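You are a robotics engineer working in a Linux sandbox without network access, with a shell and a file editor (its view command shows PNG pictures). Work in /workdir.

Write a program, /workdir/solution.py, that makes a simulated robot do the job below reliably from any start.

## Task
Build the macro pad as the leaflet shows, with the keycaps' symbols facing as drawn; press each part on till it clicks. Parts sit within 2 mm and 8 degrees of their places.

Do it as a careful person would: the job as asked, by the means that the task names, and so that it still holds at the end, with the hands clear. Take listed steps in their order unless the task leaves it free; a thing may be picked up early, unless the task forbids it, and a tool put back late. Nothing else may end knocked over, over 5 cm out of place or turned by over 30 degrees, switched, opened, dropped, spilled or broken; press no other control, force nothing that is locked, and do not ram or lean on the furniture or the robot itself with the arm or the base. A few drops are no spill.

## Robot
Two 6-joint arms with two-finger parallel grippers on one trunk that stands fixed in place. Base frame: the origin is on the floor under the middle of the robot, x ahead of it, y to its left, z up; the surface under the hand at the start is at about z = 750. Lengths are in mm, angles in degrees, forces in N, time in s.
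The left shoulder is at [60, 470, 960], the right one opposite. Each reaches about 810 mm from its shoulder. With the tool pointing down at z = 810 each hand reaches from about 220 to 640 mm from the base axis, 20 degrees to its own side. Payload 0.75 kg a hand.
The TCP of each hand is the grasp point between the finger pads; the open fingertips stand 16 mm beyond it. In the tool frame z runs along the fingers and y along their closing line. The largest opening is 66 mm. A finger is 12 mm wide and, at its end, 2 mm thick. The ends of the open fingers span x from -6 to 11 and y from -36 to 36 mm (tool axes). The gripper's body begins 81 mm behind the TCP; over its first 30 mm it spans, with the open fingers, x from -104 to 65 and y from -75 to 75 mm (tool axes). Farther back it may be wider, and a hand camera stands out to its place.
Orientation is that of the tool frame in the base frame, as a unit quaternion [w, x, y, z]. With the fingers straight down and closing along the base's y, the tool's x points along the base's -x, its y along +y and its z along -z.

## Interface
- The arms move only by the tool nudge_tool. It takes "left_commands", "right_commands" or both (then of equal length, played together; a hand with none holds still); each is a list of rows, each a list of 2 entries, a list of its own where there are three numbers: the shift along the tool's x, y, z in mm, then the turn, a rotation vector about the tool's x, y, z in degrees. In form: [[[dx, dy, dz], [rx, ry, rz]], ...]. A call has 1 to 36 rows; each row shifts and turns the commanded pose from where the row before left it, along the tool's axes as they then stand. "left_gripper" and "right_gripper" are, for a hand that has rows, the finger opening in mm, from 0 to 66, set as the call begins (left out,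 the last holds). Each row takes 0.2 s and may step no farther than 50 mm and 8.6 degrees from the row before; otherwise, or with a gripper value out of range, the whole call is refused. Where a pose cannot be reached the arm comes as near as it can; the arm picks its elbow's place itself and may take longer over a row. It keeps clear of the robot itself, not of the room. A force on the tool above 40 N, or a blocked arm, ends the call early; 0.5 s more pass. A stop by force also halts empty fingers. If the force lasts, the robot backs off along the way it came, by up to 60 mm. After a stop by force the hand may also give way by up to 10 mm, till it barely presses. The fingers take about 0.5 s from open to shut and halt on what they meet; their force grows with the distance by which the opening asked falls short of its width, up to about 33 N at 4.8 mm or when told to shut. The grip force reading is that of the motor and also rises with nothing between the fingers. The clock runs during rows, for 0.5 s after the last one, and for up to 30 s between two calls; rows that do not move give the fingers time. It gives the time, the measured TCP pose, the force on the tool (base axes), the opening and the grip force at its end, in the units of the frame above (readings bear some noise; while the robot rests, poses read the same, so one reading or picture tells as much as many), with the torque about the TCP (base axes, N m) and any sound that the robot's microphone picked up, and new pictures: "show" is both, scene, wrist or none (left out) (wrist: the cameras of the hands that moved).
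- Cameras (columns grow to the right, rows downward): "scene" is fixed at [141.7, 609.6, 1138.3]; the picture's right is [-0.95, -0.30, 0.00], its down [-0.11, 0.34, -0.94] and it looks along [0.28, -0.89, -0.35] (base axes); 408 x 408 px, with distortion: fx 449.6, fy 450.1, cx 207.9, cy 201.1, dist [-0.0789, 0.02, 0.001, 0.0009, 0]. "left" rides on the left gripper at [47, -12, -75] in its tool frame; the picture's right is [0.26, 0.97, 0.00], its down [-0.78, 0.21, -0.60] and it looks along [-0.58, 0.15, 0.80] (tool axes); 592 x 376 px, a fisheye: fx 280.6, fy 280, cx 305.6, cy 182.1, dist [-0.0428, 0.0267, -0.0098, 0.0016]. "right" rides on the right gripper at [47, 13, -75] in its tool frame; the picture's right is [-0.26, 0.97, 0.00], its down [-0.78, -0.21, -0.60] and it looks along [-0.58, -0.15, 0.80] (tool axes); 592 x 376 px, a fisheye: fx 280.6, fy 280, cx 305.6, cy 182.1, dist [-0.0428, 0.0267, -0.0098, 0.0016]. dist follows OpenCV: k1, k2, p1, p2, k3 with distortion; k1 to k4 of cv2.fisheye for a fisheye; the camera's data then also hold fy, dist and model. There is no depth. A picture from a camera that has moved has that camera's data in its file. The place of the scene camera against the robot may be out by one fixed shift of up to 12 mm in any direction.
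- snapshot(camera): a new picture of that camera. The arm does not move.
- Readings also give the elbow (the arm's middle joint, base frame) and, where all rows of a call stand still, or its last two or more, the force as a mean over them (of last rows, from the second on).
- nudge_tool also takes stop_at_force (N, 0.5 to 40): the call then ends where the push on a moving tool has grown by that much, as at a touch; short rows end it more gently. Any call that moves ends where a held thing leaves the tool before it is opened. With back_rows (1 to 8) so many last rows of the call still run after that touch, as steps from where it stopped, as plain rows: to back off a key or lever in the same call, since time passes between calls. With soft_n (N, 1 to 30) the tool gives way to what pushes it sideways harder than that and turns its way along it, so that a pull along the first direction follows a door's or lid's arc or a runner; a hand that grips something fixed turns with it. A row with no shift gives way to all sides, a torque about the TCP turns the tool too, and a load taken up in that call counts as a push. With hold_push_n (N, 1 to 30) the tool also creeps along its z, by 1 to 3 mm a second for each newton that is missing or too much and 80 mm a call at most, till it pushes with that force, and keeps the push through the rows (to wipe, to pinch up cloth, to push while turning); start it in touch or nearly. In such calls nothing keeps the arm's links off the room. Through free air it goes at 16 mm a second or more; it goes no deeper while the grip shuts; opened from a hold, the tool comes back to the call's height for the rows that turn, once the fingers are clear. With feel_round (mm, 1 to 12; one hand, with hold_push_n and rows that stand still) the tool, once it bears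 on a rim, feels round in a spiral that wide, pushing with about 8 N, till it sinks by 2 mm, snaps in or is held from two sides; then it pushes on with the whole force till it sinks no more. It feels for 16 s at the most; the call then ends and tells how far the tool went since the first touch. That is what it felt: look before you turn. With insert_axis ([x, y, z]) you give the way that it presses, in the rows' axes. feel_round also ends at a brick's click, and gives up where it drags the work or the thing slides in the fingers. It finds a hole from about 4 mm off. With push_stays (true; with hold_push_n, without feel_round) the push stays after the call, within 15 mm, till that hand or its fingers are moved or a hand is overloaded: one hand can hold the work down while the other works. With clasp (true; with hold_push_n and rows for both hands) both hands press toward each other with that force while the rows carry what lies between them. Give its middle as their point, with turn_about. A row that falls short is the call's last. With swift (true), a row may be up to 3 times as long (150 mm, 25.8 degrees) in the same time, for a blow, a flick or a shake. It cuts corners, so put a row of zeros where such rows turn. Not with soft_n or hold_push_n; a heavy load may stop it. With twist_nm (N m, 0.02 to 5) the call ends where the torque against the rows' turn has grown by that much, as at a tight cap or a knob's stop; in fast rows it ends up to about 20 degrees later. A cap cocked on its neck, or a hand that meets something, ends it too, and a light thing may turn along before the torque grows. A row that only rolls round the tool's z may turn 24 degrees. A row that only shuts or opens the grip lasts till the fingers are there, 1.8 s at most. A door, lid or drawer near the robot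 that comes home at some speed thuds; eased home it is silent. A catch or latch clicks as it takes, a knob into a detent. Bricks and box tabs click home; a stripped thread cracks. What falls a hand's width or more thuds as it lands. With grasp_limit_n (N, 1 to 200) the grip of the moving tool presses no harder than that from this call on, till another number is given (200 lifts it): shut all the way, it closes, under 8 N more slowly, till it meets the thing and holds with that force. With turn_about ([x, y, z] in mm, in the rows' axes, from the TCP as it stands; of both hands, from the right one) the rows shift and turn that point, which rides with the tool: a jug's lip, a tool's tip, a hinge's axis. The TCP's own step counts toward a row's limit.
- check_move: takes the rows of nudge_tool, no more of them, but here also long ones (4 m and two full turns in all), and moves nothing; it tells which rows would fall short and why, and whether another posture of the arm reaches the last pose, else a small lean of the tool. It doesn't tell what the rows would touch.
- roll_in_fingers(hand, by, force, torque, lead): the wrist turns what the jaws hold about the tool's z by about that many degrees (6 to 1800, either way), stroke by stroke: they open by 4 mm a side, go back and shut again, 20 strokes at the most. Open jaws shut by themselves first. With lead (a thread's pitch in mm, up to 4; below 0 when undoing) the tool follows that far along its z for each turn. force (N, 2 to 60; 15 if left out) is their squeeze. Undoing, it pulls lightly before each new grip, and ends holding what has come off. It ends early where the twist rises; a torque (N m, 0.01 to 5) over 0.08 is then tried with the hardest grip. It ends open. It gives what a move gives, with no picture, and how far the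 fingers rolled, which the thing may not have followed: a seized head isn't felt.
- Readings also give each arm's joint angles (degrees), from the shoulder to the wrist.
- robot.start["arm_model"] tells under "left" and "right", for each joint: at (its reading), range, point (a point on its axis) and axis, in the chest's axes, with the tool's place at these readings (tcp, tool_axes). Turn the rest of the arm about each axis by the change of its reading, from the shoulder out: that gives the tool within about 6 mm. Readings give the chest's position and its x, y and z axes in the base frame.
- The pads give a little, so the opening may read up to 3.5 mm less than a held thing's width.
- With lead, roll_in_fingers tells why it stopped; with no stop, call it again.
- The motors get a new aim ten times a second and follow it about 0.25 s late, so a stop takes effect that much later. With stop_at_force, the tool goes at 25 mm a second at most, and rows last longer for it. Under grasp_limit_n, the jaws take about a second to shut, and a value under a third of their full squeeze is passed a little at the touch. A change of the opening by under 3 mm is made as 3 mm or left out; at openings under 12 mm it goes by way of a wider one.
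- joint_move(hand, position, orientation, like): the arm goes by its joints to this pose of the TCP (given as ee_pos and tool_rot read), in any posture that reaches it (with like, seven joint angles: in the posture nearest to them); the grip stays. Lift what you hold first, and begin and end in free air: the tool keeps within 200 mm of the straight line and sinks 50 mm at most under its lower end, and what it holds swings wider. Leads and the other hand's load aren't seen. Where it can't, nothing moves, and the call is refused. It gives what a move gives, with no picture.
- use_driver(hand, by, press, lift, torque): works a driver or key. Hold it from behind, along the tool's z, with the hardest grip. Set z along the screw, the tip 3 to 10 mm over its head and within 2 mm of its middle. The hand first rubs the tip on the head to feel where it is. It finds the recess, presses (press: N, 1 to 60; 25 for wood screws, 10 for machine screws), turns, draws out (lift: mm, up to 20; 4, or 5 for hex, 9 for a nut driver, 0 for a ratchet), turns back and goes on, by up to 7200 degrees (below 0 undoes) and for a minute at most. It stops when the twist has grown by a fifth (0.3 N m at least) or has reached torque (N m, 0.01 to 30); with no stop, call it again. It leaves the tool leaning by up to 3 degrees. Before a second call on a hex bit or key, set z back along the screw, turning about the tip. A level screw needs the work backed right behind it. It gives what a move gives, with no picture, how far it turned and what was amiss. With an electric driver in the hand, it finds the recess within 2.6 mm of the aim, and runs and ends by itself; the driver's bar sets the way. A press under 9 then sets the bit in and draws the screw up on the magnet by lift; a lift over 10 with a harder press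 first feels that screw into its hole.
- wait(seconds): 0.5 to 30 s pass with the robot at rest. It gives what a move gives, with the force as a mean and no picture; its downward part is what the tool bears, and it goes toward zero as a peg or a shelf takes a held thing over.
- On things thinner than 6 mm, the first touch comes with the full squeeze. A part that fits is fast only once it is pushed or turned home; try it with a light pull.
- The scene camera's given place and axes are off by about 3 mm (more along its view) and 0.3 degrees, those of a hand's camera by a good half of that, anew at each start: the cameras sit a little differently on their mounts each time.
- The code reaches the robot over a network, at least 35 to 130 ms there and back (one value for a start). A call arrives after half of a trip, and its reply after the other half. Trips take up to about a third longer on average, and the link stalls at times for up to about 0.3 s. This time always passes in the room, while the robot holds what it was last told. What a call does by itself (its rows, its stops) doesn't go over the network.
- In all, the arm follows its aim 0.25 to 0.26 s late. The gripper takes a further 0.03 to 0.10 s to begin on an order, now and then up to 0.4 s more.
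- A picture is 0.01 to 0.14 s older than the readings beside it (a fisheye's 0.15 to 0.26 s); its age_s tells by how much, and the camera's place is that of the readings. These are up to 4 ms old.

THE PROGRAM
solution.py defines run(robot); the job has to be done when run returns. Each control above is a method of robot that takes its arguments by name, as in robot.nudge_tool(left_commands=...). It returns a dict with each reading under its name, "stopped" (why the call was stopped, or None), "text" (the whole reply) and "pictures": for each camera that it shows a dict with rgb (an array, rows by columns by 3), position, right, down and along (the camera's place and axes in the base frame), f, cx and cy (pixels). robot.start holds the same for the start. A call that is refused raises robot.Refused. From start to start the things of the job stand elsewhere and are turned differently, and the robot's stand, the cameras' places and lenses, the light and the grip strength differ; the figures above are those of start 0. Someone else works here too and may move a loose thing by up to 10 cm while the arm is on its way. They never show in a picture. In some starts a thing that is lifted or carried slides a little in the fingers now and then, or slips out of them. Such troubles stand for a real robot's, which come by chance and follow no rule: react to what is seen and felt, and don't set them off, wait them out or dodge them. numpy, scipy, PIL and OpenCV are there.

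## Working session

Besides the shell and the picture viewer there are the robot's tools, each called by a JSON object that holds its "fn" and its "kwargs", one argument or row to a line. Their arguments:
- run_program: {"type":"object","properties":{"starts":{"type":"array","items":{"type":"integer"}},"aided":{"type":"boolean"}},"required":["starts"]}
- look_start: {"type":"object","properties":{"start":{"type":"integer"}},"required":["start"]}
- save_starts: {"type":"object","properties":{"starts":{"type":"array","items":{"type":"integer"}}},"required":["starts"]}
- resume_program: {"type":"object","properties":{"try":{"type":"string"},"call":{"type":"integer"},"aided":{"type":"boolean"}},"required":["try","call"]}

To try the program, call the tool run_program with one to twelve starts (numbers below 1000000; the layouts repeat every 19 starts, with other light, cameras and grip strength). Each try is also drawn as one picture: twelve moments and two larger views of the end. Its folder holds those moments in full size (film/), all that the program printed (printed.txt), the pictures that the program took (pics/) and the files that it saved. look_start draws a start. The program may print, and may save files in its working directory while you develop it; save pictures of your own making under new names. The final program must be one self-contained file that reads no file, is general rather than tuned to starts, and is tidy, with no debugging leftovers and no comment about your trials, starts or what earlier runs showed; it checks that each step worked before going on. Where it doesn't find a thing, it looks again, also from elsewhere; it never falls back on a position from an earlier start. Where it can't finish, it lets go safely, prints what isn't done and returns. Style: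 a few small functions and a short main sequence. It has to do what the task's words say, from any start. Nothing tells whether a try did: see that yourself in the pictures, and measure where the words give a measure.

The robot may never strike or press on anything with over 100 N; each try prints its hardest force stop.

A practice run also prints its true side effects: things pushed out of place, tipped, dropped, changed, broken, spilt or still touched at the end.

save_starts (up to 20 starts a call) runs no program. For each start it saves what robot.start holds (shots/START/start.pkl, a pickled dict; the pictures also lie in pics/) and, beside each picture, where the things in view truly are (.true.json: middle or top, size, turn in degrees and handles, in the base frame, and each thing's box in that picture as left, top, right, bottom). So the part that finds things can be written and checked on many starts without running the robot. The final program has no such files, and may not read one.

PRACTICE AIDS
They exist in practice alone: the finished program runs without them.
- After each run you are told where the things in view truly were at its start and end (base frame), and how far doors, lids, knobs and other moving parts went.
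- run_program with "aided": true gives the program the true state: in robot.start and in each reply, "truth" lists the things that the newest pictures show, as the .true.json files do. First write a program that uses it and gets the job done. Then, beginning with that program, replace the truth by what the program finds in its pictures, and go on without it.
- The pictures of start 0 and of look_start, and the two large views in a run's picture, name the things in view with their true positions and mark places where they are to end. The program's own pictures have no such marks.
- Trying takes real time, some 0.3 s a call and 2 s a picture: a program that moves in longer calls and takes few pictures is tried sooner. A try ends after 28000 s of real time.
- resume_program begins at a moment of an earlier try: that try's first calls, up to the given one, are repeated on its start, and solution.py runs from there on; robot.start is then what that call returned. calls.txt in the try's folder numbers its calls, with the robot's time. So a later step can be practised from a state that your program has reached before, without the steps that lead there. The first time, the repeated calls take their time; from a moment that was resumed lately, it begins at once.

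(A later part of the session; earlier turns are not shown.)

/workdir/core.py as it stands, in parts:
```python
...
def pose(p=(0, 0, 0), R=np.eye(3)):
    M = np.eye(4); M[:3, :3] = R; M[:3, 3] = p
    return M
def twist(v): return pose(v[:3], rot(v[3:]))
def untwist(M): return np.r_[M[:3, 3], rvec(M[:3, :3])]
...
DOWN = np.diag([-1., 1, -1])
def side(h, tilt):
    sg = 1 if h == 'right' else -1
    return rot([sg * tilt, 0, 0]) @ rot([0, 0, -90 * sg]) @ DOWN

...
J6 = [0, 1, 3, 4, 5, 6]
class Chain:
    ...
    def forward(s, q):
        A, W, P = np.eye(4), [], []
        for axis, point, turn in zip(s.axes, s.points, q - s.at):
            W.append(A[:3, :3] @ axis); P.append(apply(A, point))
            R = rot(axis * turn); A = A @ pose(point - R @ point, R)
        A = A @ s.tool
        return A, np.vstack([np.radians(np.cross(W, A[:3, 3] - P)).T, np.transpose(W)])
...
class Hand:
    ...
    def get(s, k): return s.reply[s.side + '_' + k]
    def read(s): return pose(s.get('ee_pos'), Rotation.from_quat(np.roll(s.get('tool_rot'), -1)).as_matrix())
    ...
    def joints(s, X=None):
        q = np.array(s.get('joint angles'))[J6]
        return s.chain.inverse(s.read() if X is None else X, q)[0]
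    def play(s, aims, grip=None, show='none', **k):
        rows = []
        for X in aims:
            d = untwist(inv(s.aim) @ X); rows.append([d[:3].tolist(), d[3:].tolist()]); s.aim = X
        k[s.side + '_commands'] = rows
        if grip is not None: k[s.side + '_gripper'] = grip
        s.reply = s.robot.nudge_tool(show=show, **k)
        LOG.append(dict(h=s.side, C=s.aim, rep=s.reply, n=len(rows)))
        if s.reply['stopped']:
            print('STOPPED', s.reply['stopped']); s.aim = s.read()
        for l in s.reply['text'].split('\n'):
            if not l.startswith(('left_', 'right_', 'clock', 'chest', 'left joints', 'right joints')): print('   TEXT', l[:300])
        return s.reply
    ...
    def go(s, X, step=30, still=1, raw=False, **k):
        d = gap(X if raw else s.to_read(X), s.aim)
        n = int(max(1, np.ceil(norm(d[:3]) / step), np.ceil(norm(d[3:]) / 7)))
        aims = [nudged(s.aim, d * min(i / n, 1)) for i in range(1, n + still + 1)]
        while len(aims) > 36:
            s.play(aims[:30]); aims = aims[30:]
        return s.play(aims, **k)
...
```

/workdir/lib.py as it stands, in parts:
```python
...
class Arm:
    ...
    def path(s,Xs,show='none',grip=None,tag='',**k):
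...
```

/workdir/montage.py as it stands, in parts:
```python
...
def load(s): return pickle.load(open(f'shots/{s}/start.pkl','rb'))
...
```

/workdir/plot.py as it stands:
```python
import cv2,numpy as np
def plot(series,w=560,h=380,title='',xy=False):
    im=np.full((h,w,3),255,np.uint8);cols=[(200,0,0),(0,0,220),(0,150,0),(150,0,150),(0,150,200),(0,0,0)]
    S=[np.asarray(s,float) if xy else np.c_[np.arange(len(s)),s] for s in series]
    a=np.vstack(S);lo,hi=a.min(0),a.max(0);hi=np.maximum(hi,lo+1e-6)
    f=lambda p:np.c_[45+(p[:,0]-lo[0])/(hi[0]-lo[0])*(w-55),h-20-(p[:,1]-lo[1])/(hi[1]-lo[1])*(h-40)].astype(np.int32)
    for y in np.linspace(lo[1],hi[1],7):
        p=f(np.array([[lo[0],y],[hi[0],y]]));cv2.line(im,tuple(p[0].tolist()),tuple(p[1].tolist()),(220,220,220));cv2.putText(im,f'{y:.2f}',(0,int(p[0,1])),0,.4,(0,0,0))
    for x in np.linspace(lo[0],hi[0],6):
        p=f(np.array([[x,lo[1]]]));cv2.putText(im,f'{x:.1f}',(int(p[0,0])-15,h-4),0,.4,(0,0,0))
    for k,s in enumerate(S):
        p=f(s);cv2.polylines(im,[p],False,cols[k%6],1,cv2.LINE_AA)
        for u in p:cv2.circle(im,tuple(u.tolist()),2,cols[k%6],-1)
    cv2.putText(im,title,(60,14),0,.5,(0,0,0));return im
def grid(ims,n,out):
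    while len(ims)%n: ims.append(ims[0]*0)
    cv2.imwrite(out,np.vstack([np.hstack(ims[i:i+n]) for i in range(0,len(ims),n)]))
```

```bash
cd /workdir && cat > t5.py <<'EOF'
from core import *
import pickle,sys
o=pickle.load(open(sys.argv[1]+'/o.pkl','rb'))
st=pickle.load(open('shots/0/start.pkl','rb'));ch={h:Chain(st['arm_model'][h]) for h in('left','right')}
for k,L in o.items():
    print('==',k)
    for r in L:
        s=''
        for h in ('left','right'):
            q=np.array(r[h+'_joint angles'])[J6];J=ch[h].forward(q)[1];Jt=np.vstack([np.degrees(J[:3])/1000,J[3:]])
            tau=Jt.T@np.r_[r[h+'_contact_force'],r[h+'_wrist_torque']]
            s+=' '.join('%.1f'%x for x in r[h+'_ee_pos'])+' q '+' '.join('%.1f'%x for x in q)+' t '+' '.join('%5.2f'%x for x in tau)+' | '
        print(s)
EOF
python t5.py runs/016_start0
```

```text
== zero
420.5 61.7 853.1 q 40.5 33.6 86.6 33.3 44.4 109.4 t  0.46 -0.48  1.59 -0.27  1.36 -0.10 | 419.9 -148.7 854.4 q 31.4 25.2 101.6 39.2 43.3 94.0 t -0.42 -1.23 -0.80 -0.02  0.01 -0.10 | 
420.6 61.6 853.1 q 40.5 33.6 86.6 33.3 44.3 109.4 t -0.04 -0.44  1.11 -0.27  0.94 -0.07 | 419.8 -148.8 854.2 q 31.4 25.2 101.6 39.2 43.3 94.0 t  0.16 -1.33 -0.78  0.08  0.16 -0.10 | 
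420.6 61.5 853.1 q 40.5 33.6 86.6 33.3 44.3 109.4 t  0.16  0.15  1.58 -0.30  1.09 -0.06 | 419.7 -148.8 854.1 q 31.4 25.2 101.6 39.2 43.3 94.0 t -0.11 -1.17 -0.67  0.04  0.11 -0.05 | 
420.7 61.4 853.1 q 40.5 33.6 86.6 33.3 44.3 109.4 t  0.39 -0.15  1.48 -0.26  1.15 -0.08 | 419.6 -148.9 853.8 q 31.4 25.2 101.7 39.2 43.3 94.0 t -0.20 -1.48 -0.99  0.11  0.00 -0.06 | 
420.7 61.2 853.0 q 40.5 33.7 86.6 33.3 44.3 109.4 t  0.27  0.08  1.65 -0.29  1.15 -0.05 | 419.5 -148.9 853.7 q 31.4 25.2 101.7 39.2 43.3 94.0 t  0.19 -1.00 -0.61  0.10  0.11 -0.06 | 
420.8 61.1 853.0 q 40.5 33.7 86.5 33.3 44.3 109.4 t  0.06 -0.22  1.44 -0.31  1.06 -0.05 | 419.5 -149.0 853.5 q 31.4 25.2 101.7 39.2 43.3 94.0 t  0.16 -1.05 -0.62  0.07  0.13 -0.10 | 
420.8 61.0 853.0 q 40.5 33.7 86.5 33.3 44.3 109.4 t  0.14 -0.64  0.94 -0.20  0.92 -0.07 | 419.4 -149.0 853.4 q 31.4 25.2 101.7 39.3 43.3 94.0 t -0.09 -1.35 -0.89  0.14  0.03 -0.04 | 
420.9 60.9 853.0 q 40.5 33.7 86.5 33.3 44.3 109.4 t  0.57 -0.08  1.19 -0.12  0.96 -0.04 | 419.4 -149.1 853.3 q 31.4 25.3 101.7 39.3 43.3 94.0 t -0.04 -1.02 -0.41  0.03  0.19 -0.06 | 
420.9 60.9 853.0 q 40.5 33.7 86.5 33.3 44.3 109.4 t  0.63 -0.30  1.05 -0.08  0.94 -0.03 | 419.4 -149.1 853.3 q 31.4 25.3 101.7 39.3 43.2 94.0 t -0.11 -0.96 -0.61  0.03  0.05 -0.07 | 
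420.9 60.8 853.0 q 40.5 33.7 86.5 33.3 44.3 109.4 t  0.33 -0.31  0.93 -0.15  0.82 -0.06 | 419.4 -149.2 853.1 q 31.4 25.3 101.7 39.3 43.2 94.0 t  0.01 -1.09 -0.48  0.02  0.17 -0.08 | 
420.9 60.7 852.9 q 40.5 33.7 86.5 33.3 44.3 109.4 t  0.52 -0.01  1.11 -0.10  0.84 -0.03 | 419.4 -149.2 853.0 q 31.4 25.3 101.7 39.3 43.2 94.0 t -0.06 -0.53 -0.19  0.00  0.14 -0.03 | 
421.0 60.7 852.9 q 40.5 33.7 86.5 33.3 44.3 109.4 t  0.36 -0.26  1.00 -0.14  0.84 -0.06 | 419.3 -149.2 852.9 q 31.4 25.3 101.7 39.3 43.2 94.0 t  0.35 -1.03 -0.75  0.21  0.06 -0.04 | 
== y
421.0 60.4 853.0 q 40.5 33.7 86.5 33.3 44.3 109.4 t  0.38 -0.45  0.91 -0.09  0.85 -0.03 | 419.3 -149.3 852.8 q 31.4 25.3 101.8 39.3 43.2 94.0 t -0.08 -0.53 -0.07 -0.04  0.19 -0.03 | 
421.0 60.4 853.0 q 40.5 33.7 86.4 33.3 44.3 109.4 t -0.15 -0.03  0.75 -0.20  0.53 -0.02 | 419.3 -149.2 852.8 q 31.4 25.3 101.8 39.3 43.2 94.0 t  0.51 -0.91 -0.22  0.10  0.33 -0.06 | 
421.0 60.3 852.9 q 40.6 33.8 86.4 33.3 44.3 109.4 t  0.59 -0.61  0.49 -0.02  0.65 -0.07 | 419.3 -149.2 852.8 q 31.4 25.3 101.8 39.3 43.2 94.1 t  0.44  0.30  1.55 -0.24  0.83 -0.03 | 
420.9 60.0 852.9 q 40.6 33.8 86.4 33.4 44.2 109.4 t -0.14 -0.76 -0.74  0.04 -0.12 -0.07 | 419.3 -149.2 852.7 q 31.4 25.3 101.7 39.3 43.2 94.1 t  0.41 -0.04  1.06 -0.16  0.67 -0.04 | 
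420.9 60.0 852.8 q 40.6 33.8 86.5 33.4 44.2 109.4 t  0.01 -0.84 -0.77  0.08 -0.09 -0.05 | 419.3 -149.2 852.7 q 31.4 25.3 101.7 39.3 43.2 94.1 t  0.49 -0.07  0.97 -0.10  0.66 -0.04 | 
420.9 59.9 852.7 q 40.6 33.8 86.5 33.4 44.1 109.4 t -0.10 -0.96 -1.44  0.13 -0.48 -0.07 | 419.3 -149.2 852.3 q 31.4 25.4 101.7 39.3 43.2 94.2 t  1.06  0.55  2.38 -0.26  1.26 -0.01 | 
420.8 59.9 852.6 q 40.6 33.8 86.5 33.4 44.1 109.4 t -0.44 -1.27 -1.78  0.10 -0.66 -0.10 | 419.4 -149.2 852.0 q 31.4 25.4 101.7 39.3 43.2 94.2 t  0.16 -0.43  2.07 -0.35  1.24  0.01 | 
420.4 60.1 852.2 q 40.6 33.8 86.5 33.4 44.1 109.4 t -0.39 -1.54 -1.70  0.15 -0.52 -0.07 | 419.6 -149.4 852.0 q 31.4 25.4 101.7 39.3 43.2 94.2 t  1.07  0.16  1.88 -0.17  1.11 -0.03 | 
420.3 60.1 852.1 q 40.6 33.8 86.6 33.4 44.1 109.4 t -0.49 -1.15 -1.55  0.10 -0.58 -0.04 | 419.7 -149.4 851.6 q 31.4 25.5 101.7 39.3 43.2 94.2 t  0.38  0.48  2.45 -0.42  1.21 -0.01 | 
420.2 60.2 851.9 q 40.6 33.8 86.6 33.5 44.1 109.4 t -0.44 -1.08 -1.79  0.19 -0.75 -0.04 | 419.8 -149.4 851.6 q 31.4 25.5 101.6 39.3 43.2 94.2 t  0.49  0.09  1.77 -0.25  0.98 -0.02 | 
420.1 60.2 851.8 q 40.6 33.8 86.6 33.5 44.1 109.4 t -0.68 -0.35 -0.98 -0.03 -0.48 -0.04 | 419.9 -149.3 851.6 q 31.4 25.5 101.6 39.3 43.2 94.2 t  0.78  0.16  1.94 -0.20  1.14  0.02 | 
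420.0 60.3 851.7 q 40.6 33.8 86.6 33.5 44.1 109.4 t -0.38 -0.85 -1.36  0.07 -0.55 -0.07 | 419.9 -149.1 850.5 q 31.4 25.7 101.5 39.3 43.2 94.2 t  0.91  0.04  2.54 -0.21  1.47  0.05 | 
420.1 60.3 851.8 q 40.6 33.8 86.6 33.5 44.1 109.4 t -0.21 -0.76 -1.24  0.10 -0.48 -0.04 | 420.0 -149.0 850.5 q 31.4 25.7 101.5 39.3 43.3 94.2 t  0.65  0.35  2.69 -0.42  1.38 -0.02 | 
420.1 60.0 851.8 q 40.7 33.8 86.7 33.5 44.0 109.4 t -0.56 -1.20 -1.22  0.05 -0.34 -0.05 | 420.1 -149.0 850.6 q 31.4 25.7 101.5 39.3 43.3 94.3 t  0.27  0.21  1.72 -0.24  0.81  0.03 | 
420.0 60.0 851.7 q 40.7 33.8 86.7 33.5 43.9 109.4 t -0.59 -1.08 -1.68  0.13 -0.70 -0.04 | 420.2 -148.9 850.6 q 31.4 25.7 101.4 39.3 43.3 94.3 t  0.50  0.15  1.56 -0.13  0.80  0.03 | 
419.9 60.0 851.5 q 40.7 33.8 86.7 33.5 43.9 109.4 t -0.13 -1.64 -2.02  0.26 -0.71 -0.03 | 420.8 -149.4 850.9 q 31.3 25.7 101.4 39.2 43.4 94.3 t  0.39  0.52  2.47 -0.30  1.08  0.08 | 
419.6 59.9 851.4 q 40.7 33.8 86.7 33.5 43.9 109.4 t -0.45 -0.24 -0.42 -0.11 -0.21 -0.07 | 421.0 -149.3 850.8 q 31.3 25.8 101.3 39.2 43.4 94.3 t  0.20 -0.16  2.17 -0.31  1.22  0.04 | 
419.6 59.9 851.4 q 40.7 33.8 86.7 33.5 43.9 109.4 t -0.45 -0.68 -0.49 -0.01 -0.09 -0.02 | 421.1 -149.2 850.9 q 31.3 25.8 101.3 39.2 43.4 94.3 t  1.02  0.23  2.43 -0.20  1.40  0.04 | 
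419.4 59.9 851.3 q 40.7 33.8 86.7 33.5 43.9 109.4 t  0.04 -0.33 -0.11 -0.01  0.11 -0.03 | 421.3 -149.2 850.9 q 31.3 25.8 101.3 39.2 43.4 94.3 t  0.64  0.43  2.44 -0.32  1.27  0.03 | 
419.2 59.7 851.3 q 40.7 33.8 86.7 33.5 43.9 109.4 t  0.29  0.03 -0.28  0.10 -0.10 -0.00 | 421.3 -149.2 851.1 q 31.3 25.8 101.2 39.2 43.4 94.3 t  0.63  0.09  2.01 -0.20  1.12  0.04 | 
419.1 59.7 851.2 q 40.7 33.8 86.7 33.5 43.9 109.4 t -0.66 -0.80 -1.82  0.07 -0.89 -0.09 | 421.5 -149.1 851.1 q 31.3 25.8 101.2 39.2 43.4 94.3 t  0.36 -0.35  1.40 -0.15  0.90  0.02 | 
419.0 59.7 851.1 q 40.8 33.8 86.8 33.5 43.9 109.4 t -0.50 -0.30 -0.94 -0.02 -0.56 -0.04 | 421.8 -148.5 851.1 q 31.3 25.9 101.1 39.2 43.4 94.3 t  0.63  0.44  2.64 -0.34  1.31  0.03 | 
418.9 59.8 851.0 q 40.8 33.8 86.8 33.5 43.9 109.4 t -0.29 -0.33 -0.88  0.10 -0.48  0.00 | 422.0 -148.4 851.2 q 31.3 25.9 101.1 39.2 43.4 94.3 t  0.91  0.17  2.08 -0.14  1.12  0.05 | 
418.7 60.2 850.4 q 40.8 33.8 86.9 33.5 43.9 109.4 t -0.99 -0.42 -1.67 -0.03 -0.92 -0.10 | 422.2 -148.5 851.2 q 31.2 25.9 101.0 39.2 43.4 94.3 t  1.10  0.15  2.01 -0.10  1.15  0.02 | 
418.6 60.3 850.3 q 40.8 33.8 86.9 33.5 43.9 109.4 t -0.65 -0.79 -2.01  0.16 -0.99 -0.03 | 422.8 -148.9 851.4 q 31.2 26.0 100.9 39.1 43.5 94.3 t  0.59  0.39  2.63 -0.32  1.28  0.03 | 
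418.5 60.3 850.2 q 40.8 33.8 86.9 33.5 43.9 109.4 t -0.59 -1.02 -1.86  0.18 -0.81 -0.05 | 423.0 -148.9 851.4 q 31.2 26.0 100.9 39.1 43.5 94.3 t  1.03  0.52  2.45 -0.16  1.27  0.08 | 
418.4 60.4 850.2 q 40.8 33.8 86.9 33.5 43.9 109.4 t -0.44 -0.28 -1.32  0.09 -0.66 -0.03 | 423.0 -148.8 851.5 q 31.2 26.0 100.9 39.1 43.5 94.4 t -0.35 -0.47  0.40 -0.08  0.26  0.07 | 
418.3 60.4 850.1 q 40.8 33.8 86.9 33.5 43.9 109.4 t -0.12  0.19  0.00 -0.11  0.03 -0.04 | 423.1 -148.8 851.5 q 31.2 26.0 100.8 39.1 43.5 94.4 t  0.33 -0.39  0.72 -0.04  0.50  0.02 | 
418.3 60.4 850.0 q 40.8 33.8 86.9 33.5 43.9 109.4 t -0.26 -0.27 -0.38 -0.04 -0.12 -0.03 | 423.1 -148.8 851.5 q 31.2 26.0 100.8 39.1 43.5 94.4 t  0.23 -0.21  0.79 -0.07  0.46  0.02 | 
418.3 60.4 850.0 q 40.8 33.8 87.0 33.5 43.9 109.4 t  0.14 -0.36 -0.36  0.01 -0.03 -0.06 | 423.1 -148.8 851.5 q 31.2 26.0 100.8 39.1 43.5 94.4 t -0.05 -0.12  0.87 -0.13  0.40  0.05 | 
418.2 60.4 850.0 q 40.8 33.8 87.0 33.5 43.8 109.4 t -0.25 -0.83 -0.59  0.04 -0.04 -0.01 | 423.2 -148.8 851.4 q 31.2 26.0 100.8 39.1 43.5 94.4 t  0.20 -0.37  0.46 -0.01  0.35  0.03 | 
418.2 60.4 849.9 q 40.8 33.8 87.0 33.5 43.8 109.4 t -0.00 -0.39 -0.28  0.00  0.04 -0.03 | 423.2 -148.8 851.4 q 31.2 26.0 100.8 39.1 43.6 94.4 t  0.21 -0.54  0.05  0.06  0.18  0.01 | 
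418.2 60.4 849.9 q 40.8 33.8 87.0 33.5 43.8 109.4 t -0.33 -0.41 -0.49 -0.03 -0.15 -0.05 | 423.2 -148.8 851.4 q 31.2 26.0 100.8 39.1 43.6 94.4 t  0.15 -0.44  0.68 -0.05  0.51  0.03 | 
418.2 60.3 849.9 q 40.8 33.8 87.0 33.5 43.8 109.4 t  0.32  0.28  0.56 -0.04  0.25 -0.00 | 423.2 -148.9 851.4 q 31.2 26.0 100.8 39.1 43.6 94.4 t  0.35 -0.45 -0.22  0.15  0.15  0.01 | 
418.2 60.3 849.9 q 40.8 33.8 87.0 33.5 43.8 109.4 t  0.66  0.03  0.46  0.06  0.33 -0.01 | 423.2 -148.9 851.3 q 31.2 26.0 100.8 39.1 43.6 94.4 t -0.44 -0.31 -0.39  0.02 -0.19  0.02 | 
418.2 60.3 850.0 q 40.8 33.8 87.0 33.5 43.8 109.4 t  0.69  0.50  1.62 -0.06  0.85  0.05 | 423.1 -148.9 851.2 q 31.2 26.0 100.8 39.1 43.5 94.4 t  0.28 -0.26 -0.43  0.16 -0.06 -0.01 | 
418.3 60.2 850.1 q 40.8 33.8 86.9 33.5 43.9 109.4 t -0.12  0.85  2.01 -0.36  0.87  0.01 | 423.1 -149.0 851.2 q 31.2 26.0 100.8 39.1 43.5 94.4 t -0.12 -0.54 -1.40  0.17 -0.48 -0.09 | 
418.3 60.1 850.2 q 40.8 33.8 86.9 33.5 43.9 109.4 t  0.27 -0.03  1.20 -0.09  0.70  0.04 | 422.9 -149.0 851.0 q 31.2 26.0 100.9 39.1 43.5 94.4 t -0.73 -1.29 -2.03  0.20 -0.67 -0.05 | 
418.4 60.0 850.2 q 40.8 33.8 86.9 33.5 43.9 109.4 t  0.77  0.25  1.47 -0.05  0.87  0.02 | 422.8 -149.1 850.7 q 31.2 26.0 100.9 39.1 43.5 94.4 t -1.01 -0.58 -1.91  0.05 -0.92 -0.07 | 
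418.4 60.0 850.3 q 40.8 33.8 86.9 33.5 43.9 109.4 t  0.33 -0.17  0.32 -0.02  0.28 -0.02 | 422.7 -149.1 850.6 q 31.2 26.0 100.9 39.1 43.5 94.4 t -0.27 -1.26 -2.30  0.36 -0.73 -0.05 | 
418.4 60.0 850.3 q 40.8 33.8 86.9 33.5 43.9 109.4 t  0.50  0.13  1.20 -0.13  0.70 -0.01 | 422.6 -149.2 850.5 q 31.2 26.0 101.0 39.1 43.5 94.4 t -0.78 -0.67 -1.55  0.07 -0.66 -0.04 | 
418.5 59.9 850.3 q 40.8 33.8 86.8 33.5 43.9 109.4 t -0.42 -0.20  0.93 -0.26  0.47 -0.00 | 422.5 -149.2 850.4 q 31.2 26.0 101.0 39.1 43.5 94.4 t -0.91 -0.42 -1.43  0.06 -0.71 -0.01 | 
418.6 59.9 850.4 q 40.8 33.8 86.8 33.5 43.9 109.4 t  0.10  0.26  1.18 -0.22  0.59 -0.01 | 422.4 -149.3 850.3 q 31.2 26.0 101.0 39.1 43.5 94.4 t -0.13 -1.06 -1.55  0.26 -0.43 -0.04 | 
418.6 59.9 850.4 q 40.8 33.8 86.8 33.5 43.9 109.4 t -0.29 -0.20  0.36 -0.10  0.23  0.00 | 422.3 -149.4 850.2 q 31.2 26.0 101.0 39.1 43.5 94.4 t -0.33 -0.94 -1.53  0.19 -0.48 -0.03 | 
418.6 59.8 850.4 q 40.8 33.8 86.8 33.5 43.9 109.4 t -0.06  0.13  0.59 -0.09  0.29  0.01 | 422.4 -149.3 850.2 q 31.2 26.0 101.0 39.1 43.5 94.4 t -0.07 -0.31 -1.04  0.15 -0.38 -0.03 | 
418.6 59.8 850.4 q 40.8 33.8 86.8 33.5 43.9 109.4 t  0.23 -0.35  0.33  0.00  0.33 -0.02 | 422.3 -149.3 850.1 q 31.2 26.0 101.1 39.2 43.5 94.4 t -0.17 -0.67 -0.99  0.07 -0.27 -0.09 | 
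418.6 59.8 850.4 q 40.8 33.8 86.8 33.5 43.9 109.4 t -0.07 -0.03  0.49 -0.10  0.27  0.01 | 422.2 -149.4 850.0 q 31.2 26.0 101.1 39.2 43.4 94.3 t -0.48 -0.30 -1.79  0.25 -0.87  0.01 | 
418.7 59.8 850.4 q 40.8 33.8 86.8 33.5 43.9 109.4 t  0.59  0.05  0.60  0.03  0.44 -0.01 | 422.1 -149.4 849.9 q 31.2 26.0 101.1 39.2 43.4 94.3 t -0.55 -0.36 -2.08  0.27 -1.02 -0.02 | 
418.7 59.7 850.4 q 40.8 33.8 86.8 33.5 43.9 109.4 t  0.69  0.13  1.29 -0.06  0.75  0.02 | 421.9 -149.7 849.6 q 31.2 26.0 101.2 39.2 43.4 94.4 t -0.57 -0.62 -2.10  0.22 -0.89 -0.05 | 
418.8 59.7 850.5 q 40.8 33.8 86.8 33.5 43.9 109.4 t  0.40  0.61  1.44 -0.16  0.65  0.02 | 421.7 -149.8 849.5 q 31.2 26.0 101.2 39.2 43.4 94.4 t -0.46 -0.88 -2.01  0.25 -0.74 -0.05 | 
== rz
418.9 59.5 850.5 q 40.8 33.8 86.7 33.5 43.9 109.4 t  0.54  0.78  1.71 -0.17  0.78  0.02 | 421.6 -149.8 849.4 q 31.2 26.0 101.2 39.2 43.4 94.4 t -0.55 -0.74 -1.95  0.18 -0.78 -0.06 | 
419.0 59.5 850.6 q 40.8 33.9 86.7 33.5 43.9 109.4 t  0.48 -0.17  1.02 -0.02  0.65  0.04 | 421.0 -150.1 849.3 q 31.2 26.0 101.3 39.2 43.3 94.4 t -0.50 -0.55 -2.14  0.21 -1.00 -0.08 | 
419.0 59.5 850.6 q 40.8 33.9 86.7 33.5 43.9 109.4 t  0.10  0.35  1.47 -0.22  0.70  0.01 | 421.0 -150.1 849.3 q 31.2 26.0 101.3 39.2 43.3 94.6 t -0.70 -0.13 -1.35  0.00 -0.64 -0.10 | 
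419.1 59.4 850.7 q 40.8 33.9 86.7 33.5 43.9 109.4 t -0.15  0.35  1.34 -0.20  0.63  0.05 | 420.9 -150.1 849.2 q 31.2 26.0 101.4 39.2 43.3 94.6 t -0.87 -0.47 -1.44  0.00 -0.65 -0.07 | 
419.1 59.4 850.7 q 40.8 33.9 86.7 33.5 43.9 109.4 t  0.18 -0.28  0.57 -0.06  0.38 -0.02 | 420.9 -150.2 849.2 q 31.2 26.0 101.4 39.2 43.3 94.6 t -0.63 -0.45 -1.66  0.11 -0.76 -0.06 | 
419.1 59.4 850.7 q 40.8 33.9 86.7 33.5 43.9 109.4 t -0.06  0.28  0.88 -0.12  0.40  0.02 | 420.6 -149.3 848.9 q 31.3 26.0 101.4 39.2 43.2 94.7 t -0.51 -0.36 -1.31  0.06 -0.50 -0.06 | 
419.2 59.3 850.7 q 40.8 33.9 86.7 33.5 43.9 109.4 t  0.38  0.17  0.95 -0.03  0.54  0.02 | 420.6 -149.3 848.8 q 31.3 26.0 101.4 39.2 43.2 94.9 t -0.52 -0.44 -1.56  0.10 -0.64 -0.08 | 
419.1 59.3 850.7 q 40.8 33.9 86.6 33.5 44.0 109.4 t  0.16  0.88  2.07 -0.26  0.90  0.06 | 420.6 -149.3 848.8 q 31.3 26.0 101.4 39.2 43.2 94.9 t -0.64 -0.74 -1.82  0.13 -0.72 -0.07 | 
419.2 59.3 850.8 q 40.8 33.9 86.6 33.5 44.0 109.4 t  0.91  0.26  1.73 -0.08  1.01  0.01 | 420.5 -149.4 848.7 q 31.3 26.0 101.5 39.2 43.2 94.9 t -0.26 -0.25 -1.41  0.14 -0.58 -0.08 | 
419.2 59.3 850.8 q 40.8 33.9 86.6 33.5 44.0 109.4 t  0.01 -0.34 -0.84  0.14 -0.44 -0.00 | 420.5 -149.4 848.7 q 31.3 26.0 101.5 39.2 43.1 95.1 t -0.76 -0.36 -1.38  0.04 -0.63 -0.03 | 
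419.2 59.3 850.8 q 40.8 33.9 86.6 33.5 44.0 109.4 t  0.57 -0.52 -0.58  0.16  0.00 -0.05 | 420.4 -149.4 848.6 q 31.3 26.0 101.5 39.2 43.1 95.1 t -0.38 -0.22 -1.35  0.11 -0.57 -0.07 | 
419.1 59.3 850.7 q 40.8 33.9 86.6 33.5 44.0 109.4 t  0.22 -0.13  0.11  0.06  0.08  0.04 | 420.4 -149.5 848.5 q 31.3 25.9 101.5 39.2 43.1 95.3 t -0.51 -0.38 -1.62  0.14 -0.70 -0.06 | 
419.2 59.3 850.7 q 40.8 33.9 86.6 33.5 44.0 109.4 t  0.36  0.04  0.41 -0.01  0.21  0.01 | 420.3 -149.5 848.5 q 31.4 25.9 101.5 39.2 43.1 95.4 t -0.30 -0.41 -1.46  0.21 -0.65 -0.04 | 
419.2 59.3 850.7 q 40.8 33.9 86.6 33.5 44.0 109.4 t  0.08 -0.04 -0.22  0.04 -0.08 -0.01 | 420.3 -149.5 848.5 q 31.4 25.9 101.6 39.2 43.1 95.7 t  0.02  0.03 -0.38  0.10 -0.17  0.02 | 
419.3 59.8 850.4 q 40.8 33.9 86.6 33.3 44.0 109.1 t  0.57  0.29  0.89  0.03  0.44  0.04 | 420.3 -149.5 848.5 q 31.4 25.9 101.6 39.2 43.0 95.8 t -0.19 -0.56 -1.44  0.19 -0.47 -0.06 | 
419.4 59.8 850.4 q 40.8 33.9 86.6 33.3 44.0 109.1 t  0.59  0.20  0.99  0.01  0.54  0.04 | 420.2 -149.5 848.4 q 31.4 25.9 101.6 39.2 43.0 95.8 t -0.38 -0.01 -1.25  0.08 -0.70 -0.07 | 
419.4 59.8 850.4 q 40.8 33.9 86.6 33.3 44.0 109.1 t  0.45  0.62  1.06 -0.07  0.50  0.01 | 420.1 -149.6 848.4 q 31.4 25.9 101.6 39.2 43.0 95.8 t -0.48 -0.09 -1.32  0.15 -0.72 -0.00 | 
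419.4 59.8 850.5 q 40.8 33.9 86.6 33.3 44.0 109.1 t -0.24  0.21  0.66 -0.10  0.26  0.03 | 420.1 -149.6 848.4 q 31.4 25.9 101.6 39.2 43.0 95.8 t -0.53  0.07 -1.22  0.09 -0.73 -0.01 | 
419.4 59.7 850.5 q 40.8 33.9 86.6 33.3 44.0 109.1 t  0.54  0.43  0.94  0.05  0.46  0.07 | 419.8 -149.6 848.4 q 31.4 25.9 101.6 39.2 43.0 95.8 t -0.75 -0.08 -1.38  0.05 -0.82 -0.04 | 
419.4 59.6 850.6 q 40.8 33.9 86.6 33.3 44.0 109.1 t -0.30 -0.29  0.44 -0.04  0.27  0.05 | 419.7 -149.3 848.5 q 31.4 25.9 101.6 39.4 43.0 94.9 t -0.65  0.21 -1.66  0.10 -1.12 -0.05 | 
419.4 59.8 850.5 q 40.8 33.9 86.6 33.2 44.0 109.6 t  0.14  0.12  0.27  0.06  0.25  0.04 | 419.6 -149.3 848.5 q 31.4 25.9 101.7 39.4 43.0 94.9 t -0.56  0.07 -1.32  0.06 -0.90 -0.03 | 
419.5 59.7 850.5 q 40.8 33.9 86.6 33.2 44.0 109.6 t -0.33 -0.59 -0.05  0.03  0.21  0.03 | 419.5 -149.4 848.5 q 31.4 25.9 101.7 39.4 43.0 94.9 t -0.15 -0.38 -1.65  0.22 -0.85 -0.05 | 
419.5 59.7 850.5 q 40.8 33.9 86.6 33.2 44.0 109.6 t  0.08  0.21  0.42  0.01  0.30  0.03 | 419.4 -149.4 848.4 q 31.4 25.9 101.7 39.4 43.0 94.9 t -0.50 -0.45 -1.73  0.16 -0.92 -0.02 | 
419.5 59.7 850.5 q 40.8 33.9 86.6 33.2 44.0 109.6 t -0.10 -0.13  0.15  0.02  0.21  0.04 | 419.3 -149.5 848.4 q 31.4 25.9 101.7 39.4 43.0 94.9 t  0.26 -0.25 -1.59  0.31 -0.77 -0.04 | 
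419.5 59.8 850.4 q 40.8 33.9 86.6 33.1 44.0 109.7 t -0.03 -0.12  0.20  0.04  0.16  0.04 | 419.3 -149.5 848.4 q 31.4 25.9 101.7 39.4 43.0 94.9 t -0.12 -0.33 -0.86  0.08 -0.44 -0.07 | 
419.6 59.8 850.4 q 40.8 33.9 86.6 33.1 44.0 109.7 t -0.06  0.13  0.52 -0.03  0.38  0.04 | 419.1 -149.6 848.5 q 31.4 25.9 101.7 39.4 43.0 94.9 t -0.63  0.47 -0.24 -0.16 -0.47 -0.02 | 
419.6 59.8 850.4 q 40.8 33.9 86.6 33.1 44.0 109.7 t -0.12 -0.36  0.15 -0.04  0.27 -0.00 | 418.8 -150.1 848.0 q 31.4 25.9 101.7 39.0 43.0 94.9 t  0.07  0.38  0.57 -0.03  0.23  0.05 | 
419.6 59.8 850.4 q 40.8 33.9 86.6 33.1 44.0 109.7 t -0.32 -0.11  0.25 -0.04  0.22  0.04 | 418.8 -150.0 848.1 q 31.4 25.9 101.7 39.0 43.0 94.9 t -0.00  0.86  0.59 -0.04  0.01  0.08 | 
419.6 59.7 850.4 q 40.8 33.9 86.6 33.1 44.0 109.7 t  0.35 -0.20 -0.05  0.14  0.14  0.01 | 418.8 -150.0 848.1 q 31.5 25.8 101.7 39.0 43.0 94.9 t -0.19  0.45 -0.19  0.03 -0.23  0.04 | 
419.6 59.7 850.4 q 40.8 33.9 86.6 33.1 44.0 109.7 t  0.08 -0.49 -0.12  0.10  0.16  0.04 | 418.8 -150.0 848.1 q 31.5 25.8 101.7 39.0 43.0 94.9 t -0.02  0.11 -0.20  0.12 -0.08  0.06 | 
== alt
419.6 59.7 850.4 q 40.8 33.9 86.6 33.1 44.0 109.7 t -0.54 -0.15 -0.11 -0.02 -0.04  0.05 | 418.8 -150.0 848.2 q 31.5 25.8 101.7 39.0 43.0 94.9 t  0.08  0.58  1.17 -0.13  0.48  0.09 | 
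419.6 59.7 850.4 q 40.8 33.9 86.6 33.1 44.0 109.7 t -0.01 -0.12  0.26 -0.06  0.26 -0.02 | 418.9 -149.9 848.2 q 31.5 25.8 101.7 39.0 43.0 94.9 t -0.08  0.57  0.11 -0.03 -0.08  0.01 | 
419.6 59.7 850.3 q 40.8 33.9 86.5 33.1 44.0 109.7 t -0.21 -0.90 -0.39  0.07  0.07  0.01 | 418.9 -149.9 848.3 q 31.5 25.8 101.7 39.0 43.0 94.9 t  0.18  0.98  1.26 -0.15  0.32  0.07 | 
419.6 59.7 850.3 q 40.8 33.9 86.5 33.1 44.0 109.7 t -0.12 -0.13  0.31 -0.04  0.29  0.03 | 418.9 -149.9 848.3 q 31.5 25.8 101.7 39.0 43.0 94.9 t -0.79  0.54 -0.05 -0.13 -0.32  0.02 | 
419.6 59.7 850.3 q 40.8 33.9 86.5 33.1 44.0 109.7 t  0.23 -0.36 -0.31  0.13  0.02 -0.01 | 418.9 -150.0 848.3 q 31.5 25.8 101.7 38.9 43.0 94.9 t  0.46  1.01  1.12 -0.10  0.21  0.02 | 
419.6 59.7 850.3 q 40.8 33.9 86.5 33.1 44.0 109.7 t  0.24 -0.34  0.03  0.07  0.20  0.01 | 419.0 -150.0 848.4 q 31.5 25.8 101.7 38.9 43.0 94.9 t  0.07  0.50  1.05 -0.19  0.40  0.01 | 
419.6 59.7 850.3 q 40.8 33.9 86.5 33.1 43.9 109.7 t  0.11  0.22  0.18  0.00  0.12 -0.02 | 419.1 -149.9 848.5 q 31.5 25.8 101.7 38.9 43.0 94.9 t  0.30  0.74  2.33 -0.30  0.97  0.08 | 
419.6 59.6 850.3 q 40.8 33.9 86.5 33.1 43.9 109.7 t  0.09 -0.44 -0.15  0.05  0.10 -0.01 | 419.2 -149.8 848.6 q 31.5 25.8 101.6 38.9 43.0 94.9 t  0.61  0.93  1.43 -0.10  0.56  0.03 | 
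419.6 59.6 850.3 q 40.8 33.9 86.5 33.1 43.9 109.7 t -0.17 -0.12  0.00 -0.03  0.06  0.01 | 419.3 -149.7 848.7 q 31.5 25.8 101.6 38.9 43.1 94.9 t  0.16  0.48  1.18 -0.17  0.45  0.01 | 
419.7 59.6 850.3 q 40.8 34.0 86.5 33.1 43.9 109.7 t  0.58  0.02  0.54  0.04  0.48 -0.00 | 419.3 -149.7 848.8 q 31.5 25.8 101.6 38.9 43.1 94.9 t -0.50 -0.76 -0.76  0.03 -0.18 -0.03 | 
419.7 59.6 850.3 q 40.8 34.0 86.5 33.1 43.9 109.7 t  0.01  0.33  0.51 -0.08  0.27 -0.01 | 419.3 -149.7 848.8 q 31.5 25.8 101.6 38.9 43.1 94.9 t -0.05  0.46  0.81 -0.14  0.23  0.02 | 
419.7 59.6 850.3 q 40.8 34.0 86.5 33.1 43.9 109.7 t -0.02 -0.32 -0.00  0.03  0.14  0.00 | 419.3 -149.7 848.8 q 31.5 25.8 101.6 38.9 43.0 94.8 t -0.53 -0.45 -0.81  0.01 -0.38 -0.02 | 
419.7 59.6 850.3 q 40.8 34.0 86.5 33.1 43.9 109.7 t  0.44  0.27  0.60  0.04  0.30  0.02 | 419.3 -149.7 848.8 q 31.5 25.8 101.6 38.9 43.1 94.8 t  0.35  0.85  1.12 -0.12  0.26  0.04 | 
419.7 59.5 850.3 q 40.8 34.0 86.5 33.1 43.9 109.7 t  0.05  0.53  0.67 -0.08  0.22  0.01 | 419.4 -149.6 848.9 q 31.5 25.8 101.6 38.9 43.1 94.8 t  0.01  0.68  0.19 -0.03 -0.16  0.02 | 
419.7 59.5 850.3 q 40.8 34.0 86.5 33.1 43.9 109.7 t  0.04 -0.18  0.16  0.02  0.11  0.00 | 419.4 -149.6 848.9 q 31.5 25.8 101.6 38.9 43.1 94.8 t  0.32  0.44  1.22 -0.14  0.52  0.03 | 
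419.7 59.5 850.4 q 40.8 34.0 86.5 33.1 43.9 109.7 t -0.30  0.66  0.88 -0.17  0.27  0.04 | 419.4 -149.6 849.0 q 31.5 25.8 101.6 38.9 43.1 94.8 t -0.19  0.73  0.47 -0.09 -0.06  0.05 | 
== bias
419.8 59.5 850.3 q 40.8 34.0 86.5 33.1 43.9 109.7 t -0.13 -0.55 -0.79  0.08 -0.28 -0.01 | 420.9 -149.7 849.9 q 31.4 25.8 101.4 38.8 43.2 94.8 t -0.21 -0.81 -1.28  0.17 -0.35 -0.06 | 
419.7 59.6 850.2 q 40.8 34.0 86.5 33.1 43.9 109.7 t  0.38  0.65  1.47 -0.12  0.66  0.02 | 420.3 -149.3 849.4 q 31.5 25.8 101.5 38.8 43.1 94.9 t -0.36 -0.14 -1.58  0.14 -0.69 -0.07 | 
419.7 59.6 850.3 q 40.8 34.0 86.5 33.1 44.0 109.7 t  0.15  0.63  1.51 -0.15  0.65  0.06 | 419.5 -149.5 849.0 q 31.5 25.8 101.5 38.8 43.1 94.9 t -0.72 -0.60 -2.34  0.25 -1.05 -0.02 | 
419.8 59.5 850.4 q 40.8 34.0 86.5 33.1 44.0 109.7 t  1.24  0.28  1.32  0.08  0.86  0.04 | 419.2 -149.9 848.4 q 31.5 25.8 101.7 38.9 43.0 94.8 t -0.94 -0.70 -2.32  0.17 -1.09 -0.04 | 
420.3 59.5 850.7 q 40.8 34.0 86.4 33.1 44.0 109.7 t  0.64  0.22  0.98 -0.07  0.51 -0.03 | 418.5 -150.4 847.6 q 31.5 25.8 101.8 38.9 43.0 94.8 t -0.76  0.11 -1.61  0.02 -0.93 -0.12 | 
420.7 59.3 851.3 q 40.8 34.0 86.2 33.0 44.1 109.7 t  1.12  0.51  2.74 -0.16  1.61  0.04 | 417.7 -150.6 847.2 q 31.5 25.8 102.0 38.9 42.9 94.8 t -0.56  0.46 -1.60  0.04 -0.97 -0.10 | 
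```

```bash
cd /workdir && python - <<'EOF'
s=open('core.py').read()
s=s.replace("d = untwist(inv(s.aim) @ X); rows.append([d[:3].tolist(), d[3:].tolist()]); s.aim = X","d = untwist(inv(s.aim) @ X); d = np.r_[d[:3].round(1), d[3:].round(2)]\n            rows.append([d[:3].tolist(), d[3:].tolist()]); s.aim = s.aim @ twist(d)")
open('core.py','w').write(s)
EOF
cat > solution.py <<'EOF'
import sys,pickle,time
sys.path.insert(0,'/workdir')
from core import *
def run(robot):
    r=Hand(robot,'right');l=Hand(robot,'left');out={l.side:[],r.side:[]};rng=np.random.default_rng(0)
    X={l:pose([450,-40,850],side('left',30)),r:pose([380,-280,850],side('right',30))}
    l.go(pose([300,250,970],DOWN));r.go(X[r],grip=20);l.go(X[l],grip=20)
    q0={h:h.joints(X[h]) for h in X}
    def both(dq):
        k={}
        for h in X:
            A=h.chain.forward(q0[h]+dq)[0];d=untwist(inv(h.aim)@A);d=np.r_[d[:3].round(1),d[3:].round(2)];h.aim=h.aim@twist(d)
            k[h.side+'_commands']=[[d[:3].tolist(),d[3:].tolist()]]
        l.reply=r.reply=robot.nudge_tool(**k)
        for h in X: out[h.side].append(np.r_[h.joints(h.aim)-q0[h],h.joints()-q0[h],h.get('contact_force'),h.get('wrist_torque'),h.get('joint angles'),(h.read()-X[h])[:3,3]])
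    c=np.zeros(6);s=np.ones(6);lim=np.array([.6,1.4,1,0,0,0])
    for i in range(170):
        c=c+s*lim*rng.choice([.05,.1,.2,.4],6)*(rng.random(6)<.8)
        s=np.where(np.abs(c)>lim,-np.sign(c),s)
        both(c)
    pickle.dump((out,{h.side:q0[h] for h in X}),open('o.pkl','wb'))
EOF
```

```text
(no output)
```

{"fn": "run_program", "kwargs": {
  "starts": [0,5,7],
  "aided": true
}}

```text
start 0: the program ran to its end; ended at 156 s after 173 calls; force stops 0; side effects: none; picture: runs/017_start0/film.png
truly, at the start (base frame, mm): key switch middle [435.0, 125.0, 768.0], turned -90.0 degrees; key switch middle [435.0, 90.0, 768.0], turned -90.0 degrees; key switch middle [435.0, 55.0, 768.0], turned -90.0 degrees; key switch middle [435.0, 20.0, 768.0], turned -90.0 degrees; key switch middle [375.0, 125.0, 768.0], turned -90.0 degrees; key switch middle [375.0, 90.0, 768.0], turned -90.0 degrees; key switch middle [375.0, 55.0, 768.0], turned -90.0 degrees; key switch middle [375.0, 20.0, 768.0], turned -90.0 degrees; red keycap middle [387.0, -301.0, 764.0], turned -90.0 degrees; orange keycap middle [447.0, -203.0, 764.0], turned -90.0 degrees; yellow keycap middle [327.0, -252.0, 764.0], turned -90.0 degrees; green keycap middle [447.0, -301.0, 764.0], turned -90.0 degrees; teal keycap middle [447.0, -252.0, 764.0], turned -90.0 degrees; blue keycap middle [327.0, -203.0, 764.0], turned -90.0 degrees; purple keycap middle [387.0, -252.0, 764.0], turned -90.0 degrees; white keycap middle [387.0, -203.0, 764.0], turned -90.0 degrees
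truly, at the end (base frame, mm): key switch middle [435.0, 125.0, 768.0], turned -90.0 degrees; key switch middle [435.0, 90.0, 768.0], turned -90.0 degrees; key switch middle [435.0, 55.0, 768.0], turned -90.0 degrees; key switch middle [435.0, 20.0, 768.0], turned -90.0 degrees; key switch middle [375.0, 125.0, 768.0], turned -90.0 degrees; key switch middle [375.0, 90.0, 768.0], turned -90.0 degrees; key switch middle [375.0, 55.0, 768.0], turned -90.0 degrees; key switch middle [375.0, 20.0, 768.0], turned -90.0 degrees; red keycap middle [387.0, -301.0, 764.0], turned -90.0 degrees; orange keycap middle [447.0, -203.0, 764.0], turned -90.0 degrees; yellow keycap middle [327.0, -252.0, 764.0], turned -90.0 degrees; green keycap middle [447.0, -301.0, 764.0], turned -90.0 degrees; teal keycap middle [447.0, -252.0, 764.0], turned -90.0 degrees; blue keycap middle [327.0, -203.0, 764.0], turned -90.0 degrees; purple keycap middle [387.0, -252.0, 764.0], turned -90.0 degrees; white keycap middle [387.0, -203.0, 764.0], turned -90.0 degrees

start 5: the program ran to its end; ended at 153 s after 173 calls; force stops 0; side effects: none; picture: runs/017_start5/film.png
truly, at the start (base frame, mm): key switch middle [485.0, 125.0, 768.0], turned -90.0 degrees; key switch middle [485.0, 90.0, 768.0], turned -90.0 degrees; key switch middle [485.0, 55.0, 768.0], turned -90.0 degrees; key switch middle [485.0, 20.0, 768.0], turned -90.0 degrees; key switch middle [425.0, 125.0, 768.0], turned -90.0 degrees; key switch middle [425.0, 90.0, 768.0], turned -90.0 degrees; key switch middle [425.0, 55.0, 768.0], turned -90.0 degrees; key switch middle [425.0, 20.0, 768.0], turned -90.0 degrees; red keycap middle [437.0, -301.0, 764.0], turned -90.0 degrees; orange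 keycap middle [497.0, -203.0, 764.0], turned -90.0 degrees; yellow keycap middle [377.0, -252.0, 764.0], turned -90.0 degrees; green keycap middle [497.0, -301.0, 764.0], turned -90.0 degrees; teal keycap middle [497.0, -252.0, 764.0], turned -90.0 degrees; blue keycap middle [377.0, -203.0, 764.0], turned -90.0 degrees; purple keycap middle [437.0, -252.0, 764.0], turned -90.0 degrees; white keycap middle [437.0, -203.0, 764.0], turned -90.0 degrees
truly, at the end (base frame, mm): key switch middle [485.0, 125.0, 768.0], turned -90.0 degrees; key switch middle [485.0, 90.0, 768.0], turned -90.0 degrees; key switch middle [485.0, 55.0, 768.0], turned -90.0 degrees; key switch middle [485.0, 20.0, 768.0], turned -90.0 degrees; key switch middle [425.0, 125.0, 768.0], turned -90.0 degrees; key switch middle [425.0, 90.0, 768.0], turned -90.0 degrees; key switch middle [425.0, 55.0, 768.0], turned -90.0 degrees; key switch middle [425.0, 20.0, 768.0], turned -90.0 degrees; red keycap middle [437.0, -301.0, 764.0], turned -90.0 degrees; orange keycap middle [497.0, -203.0, 764.0], turned -90.0 degrees; yellow keycap middle [377.0, -252.0, 764.0], turned -90.0 degrees; green keycap middle [497.0, -301.0, 764.0], turned -90.0 degrees; teal keycap middle [497.0, -252.0, 764.0], turned -90.0 degrees; blue keycap middle [377.0, -203.0, 764.0], turned -90.0 degrees; purple keycap middle [437.0, -252.0, 764.0], turned -90.0 degrees; white keycap middle [437.0, -203.0, 764.0], turned -90.0 degrees

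start 7: the program ran to its end; ended at 152 s after 173 calls; force stops 0; side effects: none; picture: runs/017_start7/film.png
truly, at the start (base frame, mm): key switch middle [435.0, 226.0, 768.0], turned -90.0 degrees; key switch middle [435.0, 191.0, 768.0], turned -90.0 degrees; key switch middle [435.0, 156.0, 768.0], turned -90.0 degrees; key switch middle [435.0, 121.0, 768.0], turned -90.0 degrees; key switch middle [375.0, 226.0, 768.0], turned -90.0 degrees; key switch middle [375.0, 191.0, 768.0], turned -90.0 degrees; key switch middle [375.0, 156.0, 768.0], turned -90.0 degrees; key switch middle [375.0, 121.0, 768.0], turned -90.0 degrees; red keycap middle [387.0, -201.0, 764.0], turned -90.0 degrees; orange keycap middle [447.0, -103.0, 764.0], turned -90.0 degrees; yellow keycap middle [327.0, -152.0, 764.0], turned -90.0 degrees; green keycap middle [447.0, -201.0, 764.0], turned -90.0 degrees; teal keycap middle [447.0, -152.0, 764.0], turned -90.0 degrees; blue keycap middle [327.0, -103.0, 764.0], turned -90.0 degrees; purple keycap middle [387.0, -152.0, 764.0], turned -90.0 degrees; white keycap middle [387.0, -103.0, 764.0], turned -90.0 degrees
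truly, at the end (base frame, mm): key switch middle [435.0, 226.0, 768.0], turned -90.0 degrees; key switch middle [435.0, 191.0, 768.0], turned -90.0 degrees; key switch middle [435.0, 156.0, 768.0], turned -90.0 degrees; key switch middle [435.0, 121.0, 768.0], turned -90.0 degrees; key switch middle [375.0, 226.0, 768.0], turned -90.0 degrees; key switch middle [375.0, 191.0, 768.0], turned -90.0 degrees; key switch middle [375.0, 156.0, 768.0], turned -90.0 degrees; key switch middle [375.0, 121.0, 768.0], turned -90.0 degrees; red keycap middle [387.0, -201.0, 764.0], turned -90.0 degrees; orange keycap middle [447.0, -103.0, 764.0], turned -90.0 degrees; yellow keycap middle [327.0, -152.0, 764.0], turned -90.0 degrees; green keycap middle [447.0, -201.0, 764.0], turned -90.0 degrees; teal keycap middle [447.0, -152.0, 764.0], turned -90.0 degrees; blue keycap middle [327.0, -103.0, 764.0], turned -90.0 degrees; purple keycap middle [387.0, -152.0, 764.0], turned -90.0 degrees; white keycap middle [387.0, -103.0, 764.0], turned -90.0 degrees
```

```bash
cd /workdir && cat > t6.py <<'EOF'
from core import *
from plot import *
import pickle,sys
ims=[]
for run in ('017_start0','017_start7'):
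    o,q0=pickle.load(open('runs/'+run+'/o.pkl','rb'))
    for h in o:
        e=np.array(o[h]);print(h,q0[h], (e[:,:6]-e[:,6:12]).mean(0),(e[:,:6]-e[:,6:12]).std(0))
        for j in range(3): ims.append(plot([e[:,[j,6+j]]],xy=True,title=f'{run} {h} J{j+1} q vs cmd',w=520,h=330))
grid(ims,3,'v/hyst.png')
EOF
python t6.py
```

```text
left [ 46.43  52.64  51.21  24.6   55.98 126.12] [ 0.02 -0.71  0.29 -0.02 -0.25 -0.1 ] [0.16 0.74 0.31 0.15 0.28 0.19]
right [ 15.72  12.81 123.33  43.83  44.09  73.37] [-0.14 -0.18 -0.04 -0.42 -0.23  0.09] [0.16 0.5  0.32 0.18 0.11 0.26]
left [ 46.43  52.67  51.16  24.59  56.01 126.14] [ 0.01 -1.15  0.66  0.46 -0.56 -0.34] [0.16 0.79 0.34 0.15 0.23 0.2 ]
right [ 15.73  12.81 123.36  43.86  44.07  73.36] [-0.11 -0.12 -0.14 -0.77 -0.2   0.39] [0.17 0.55 0.29 0.16 0.14 0.23]
```

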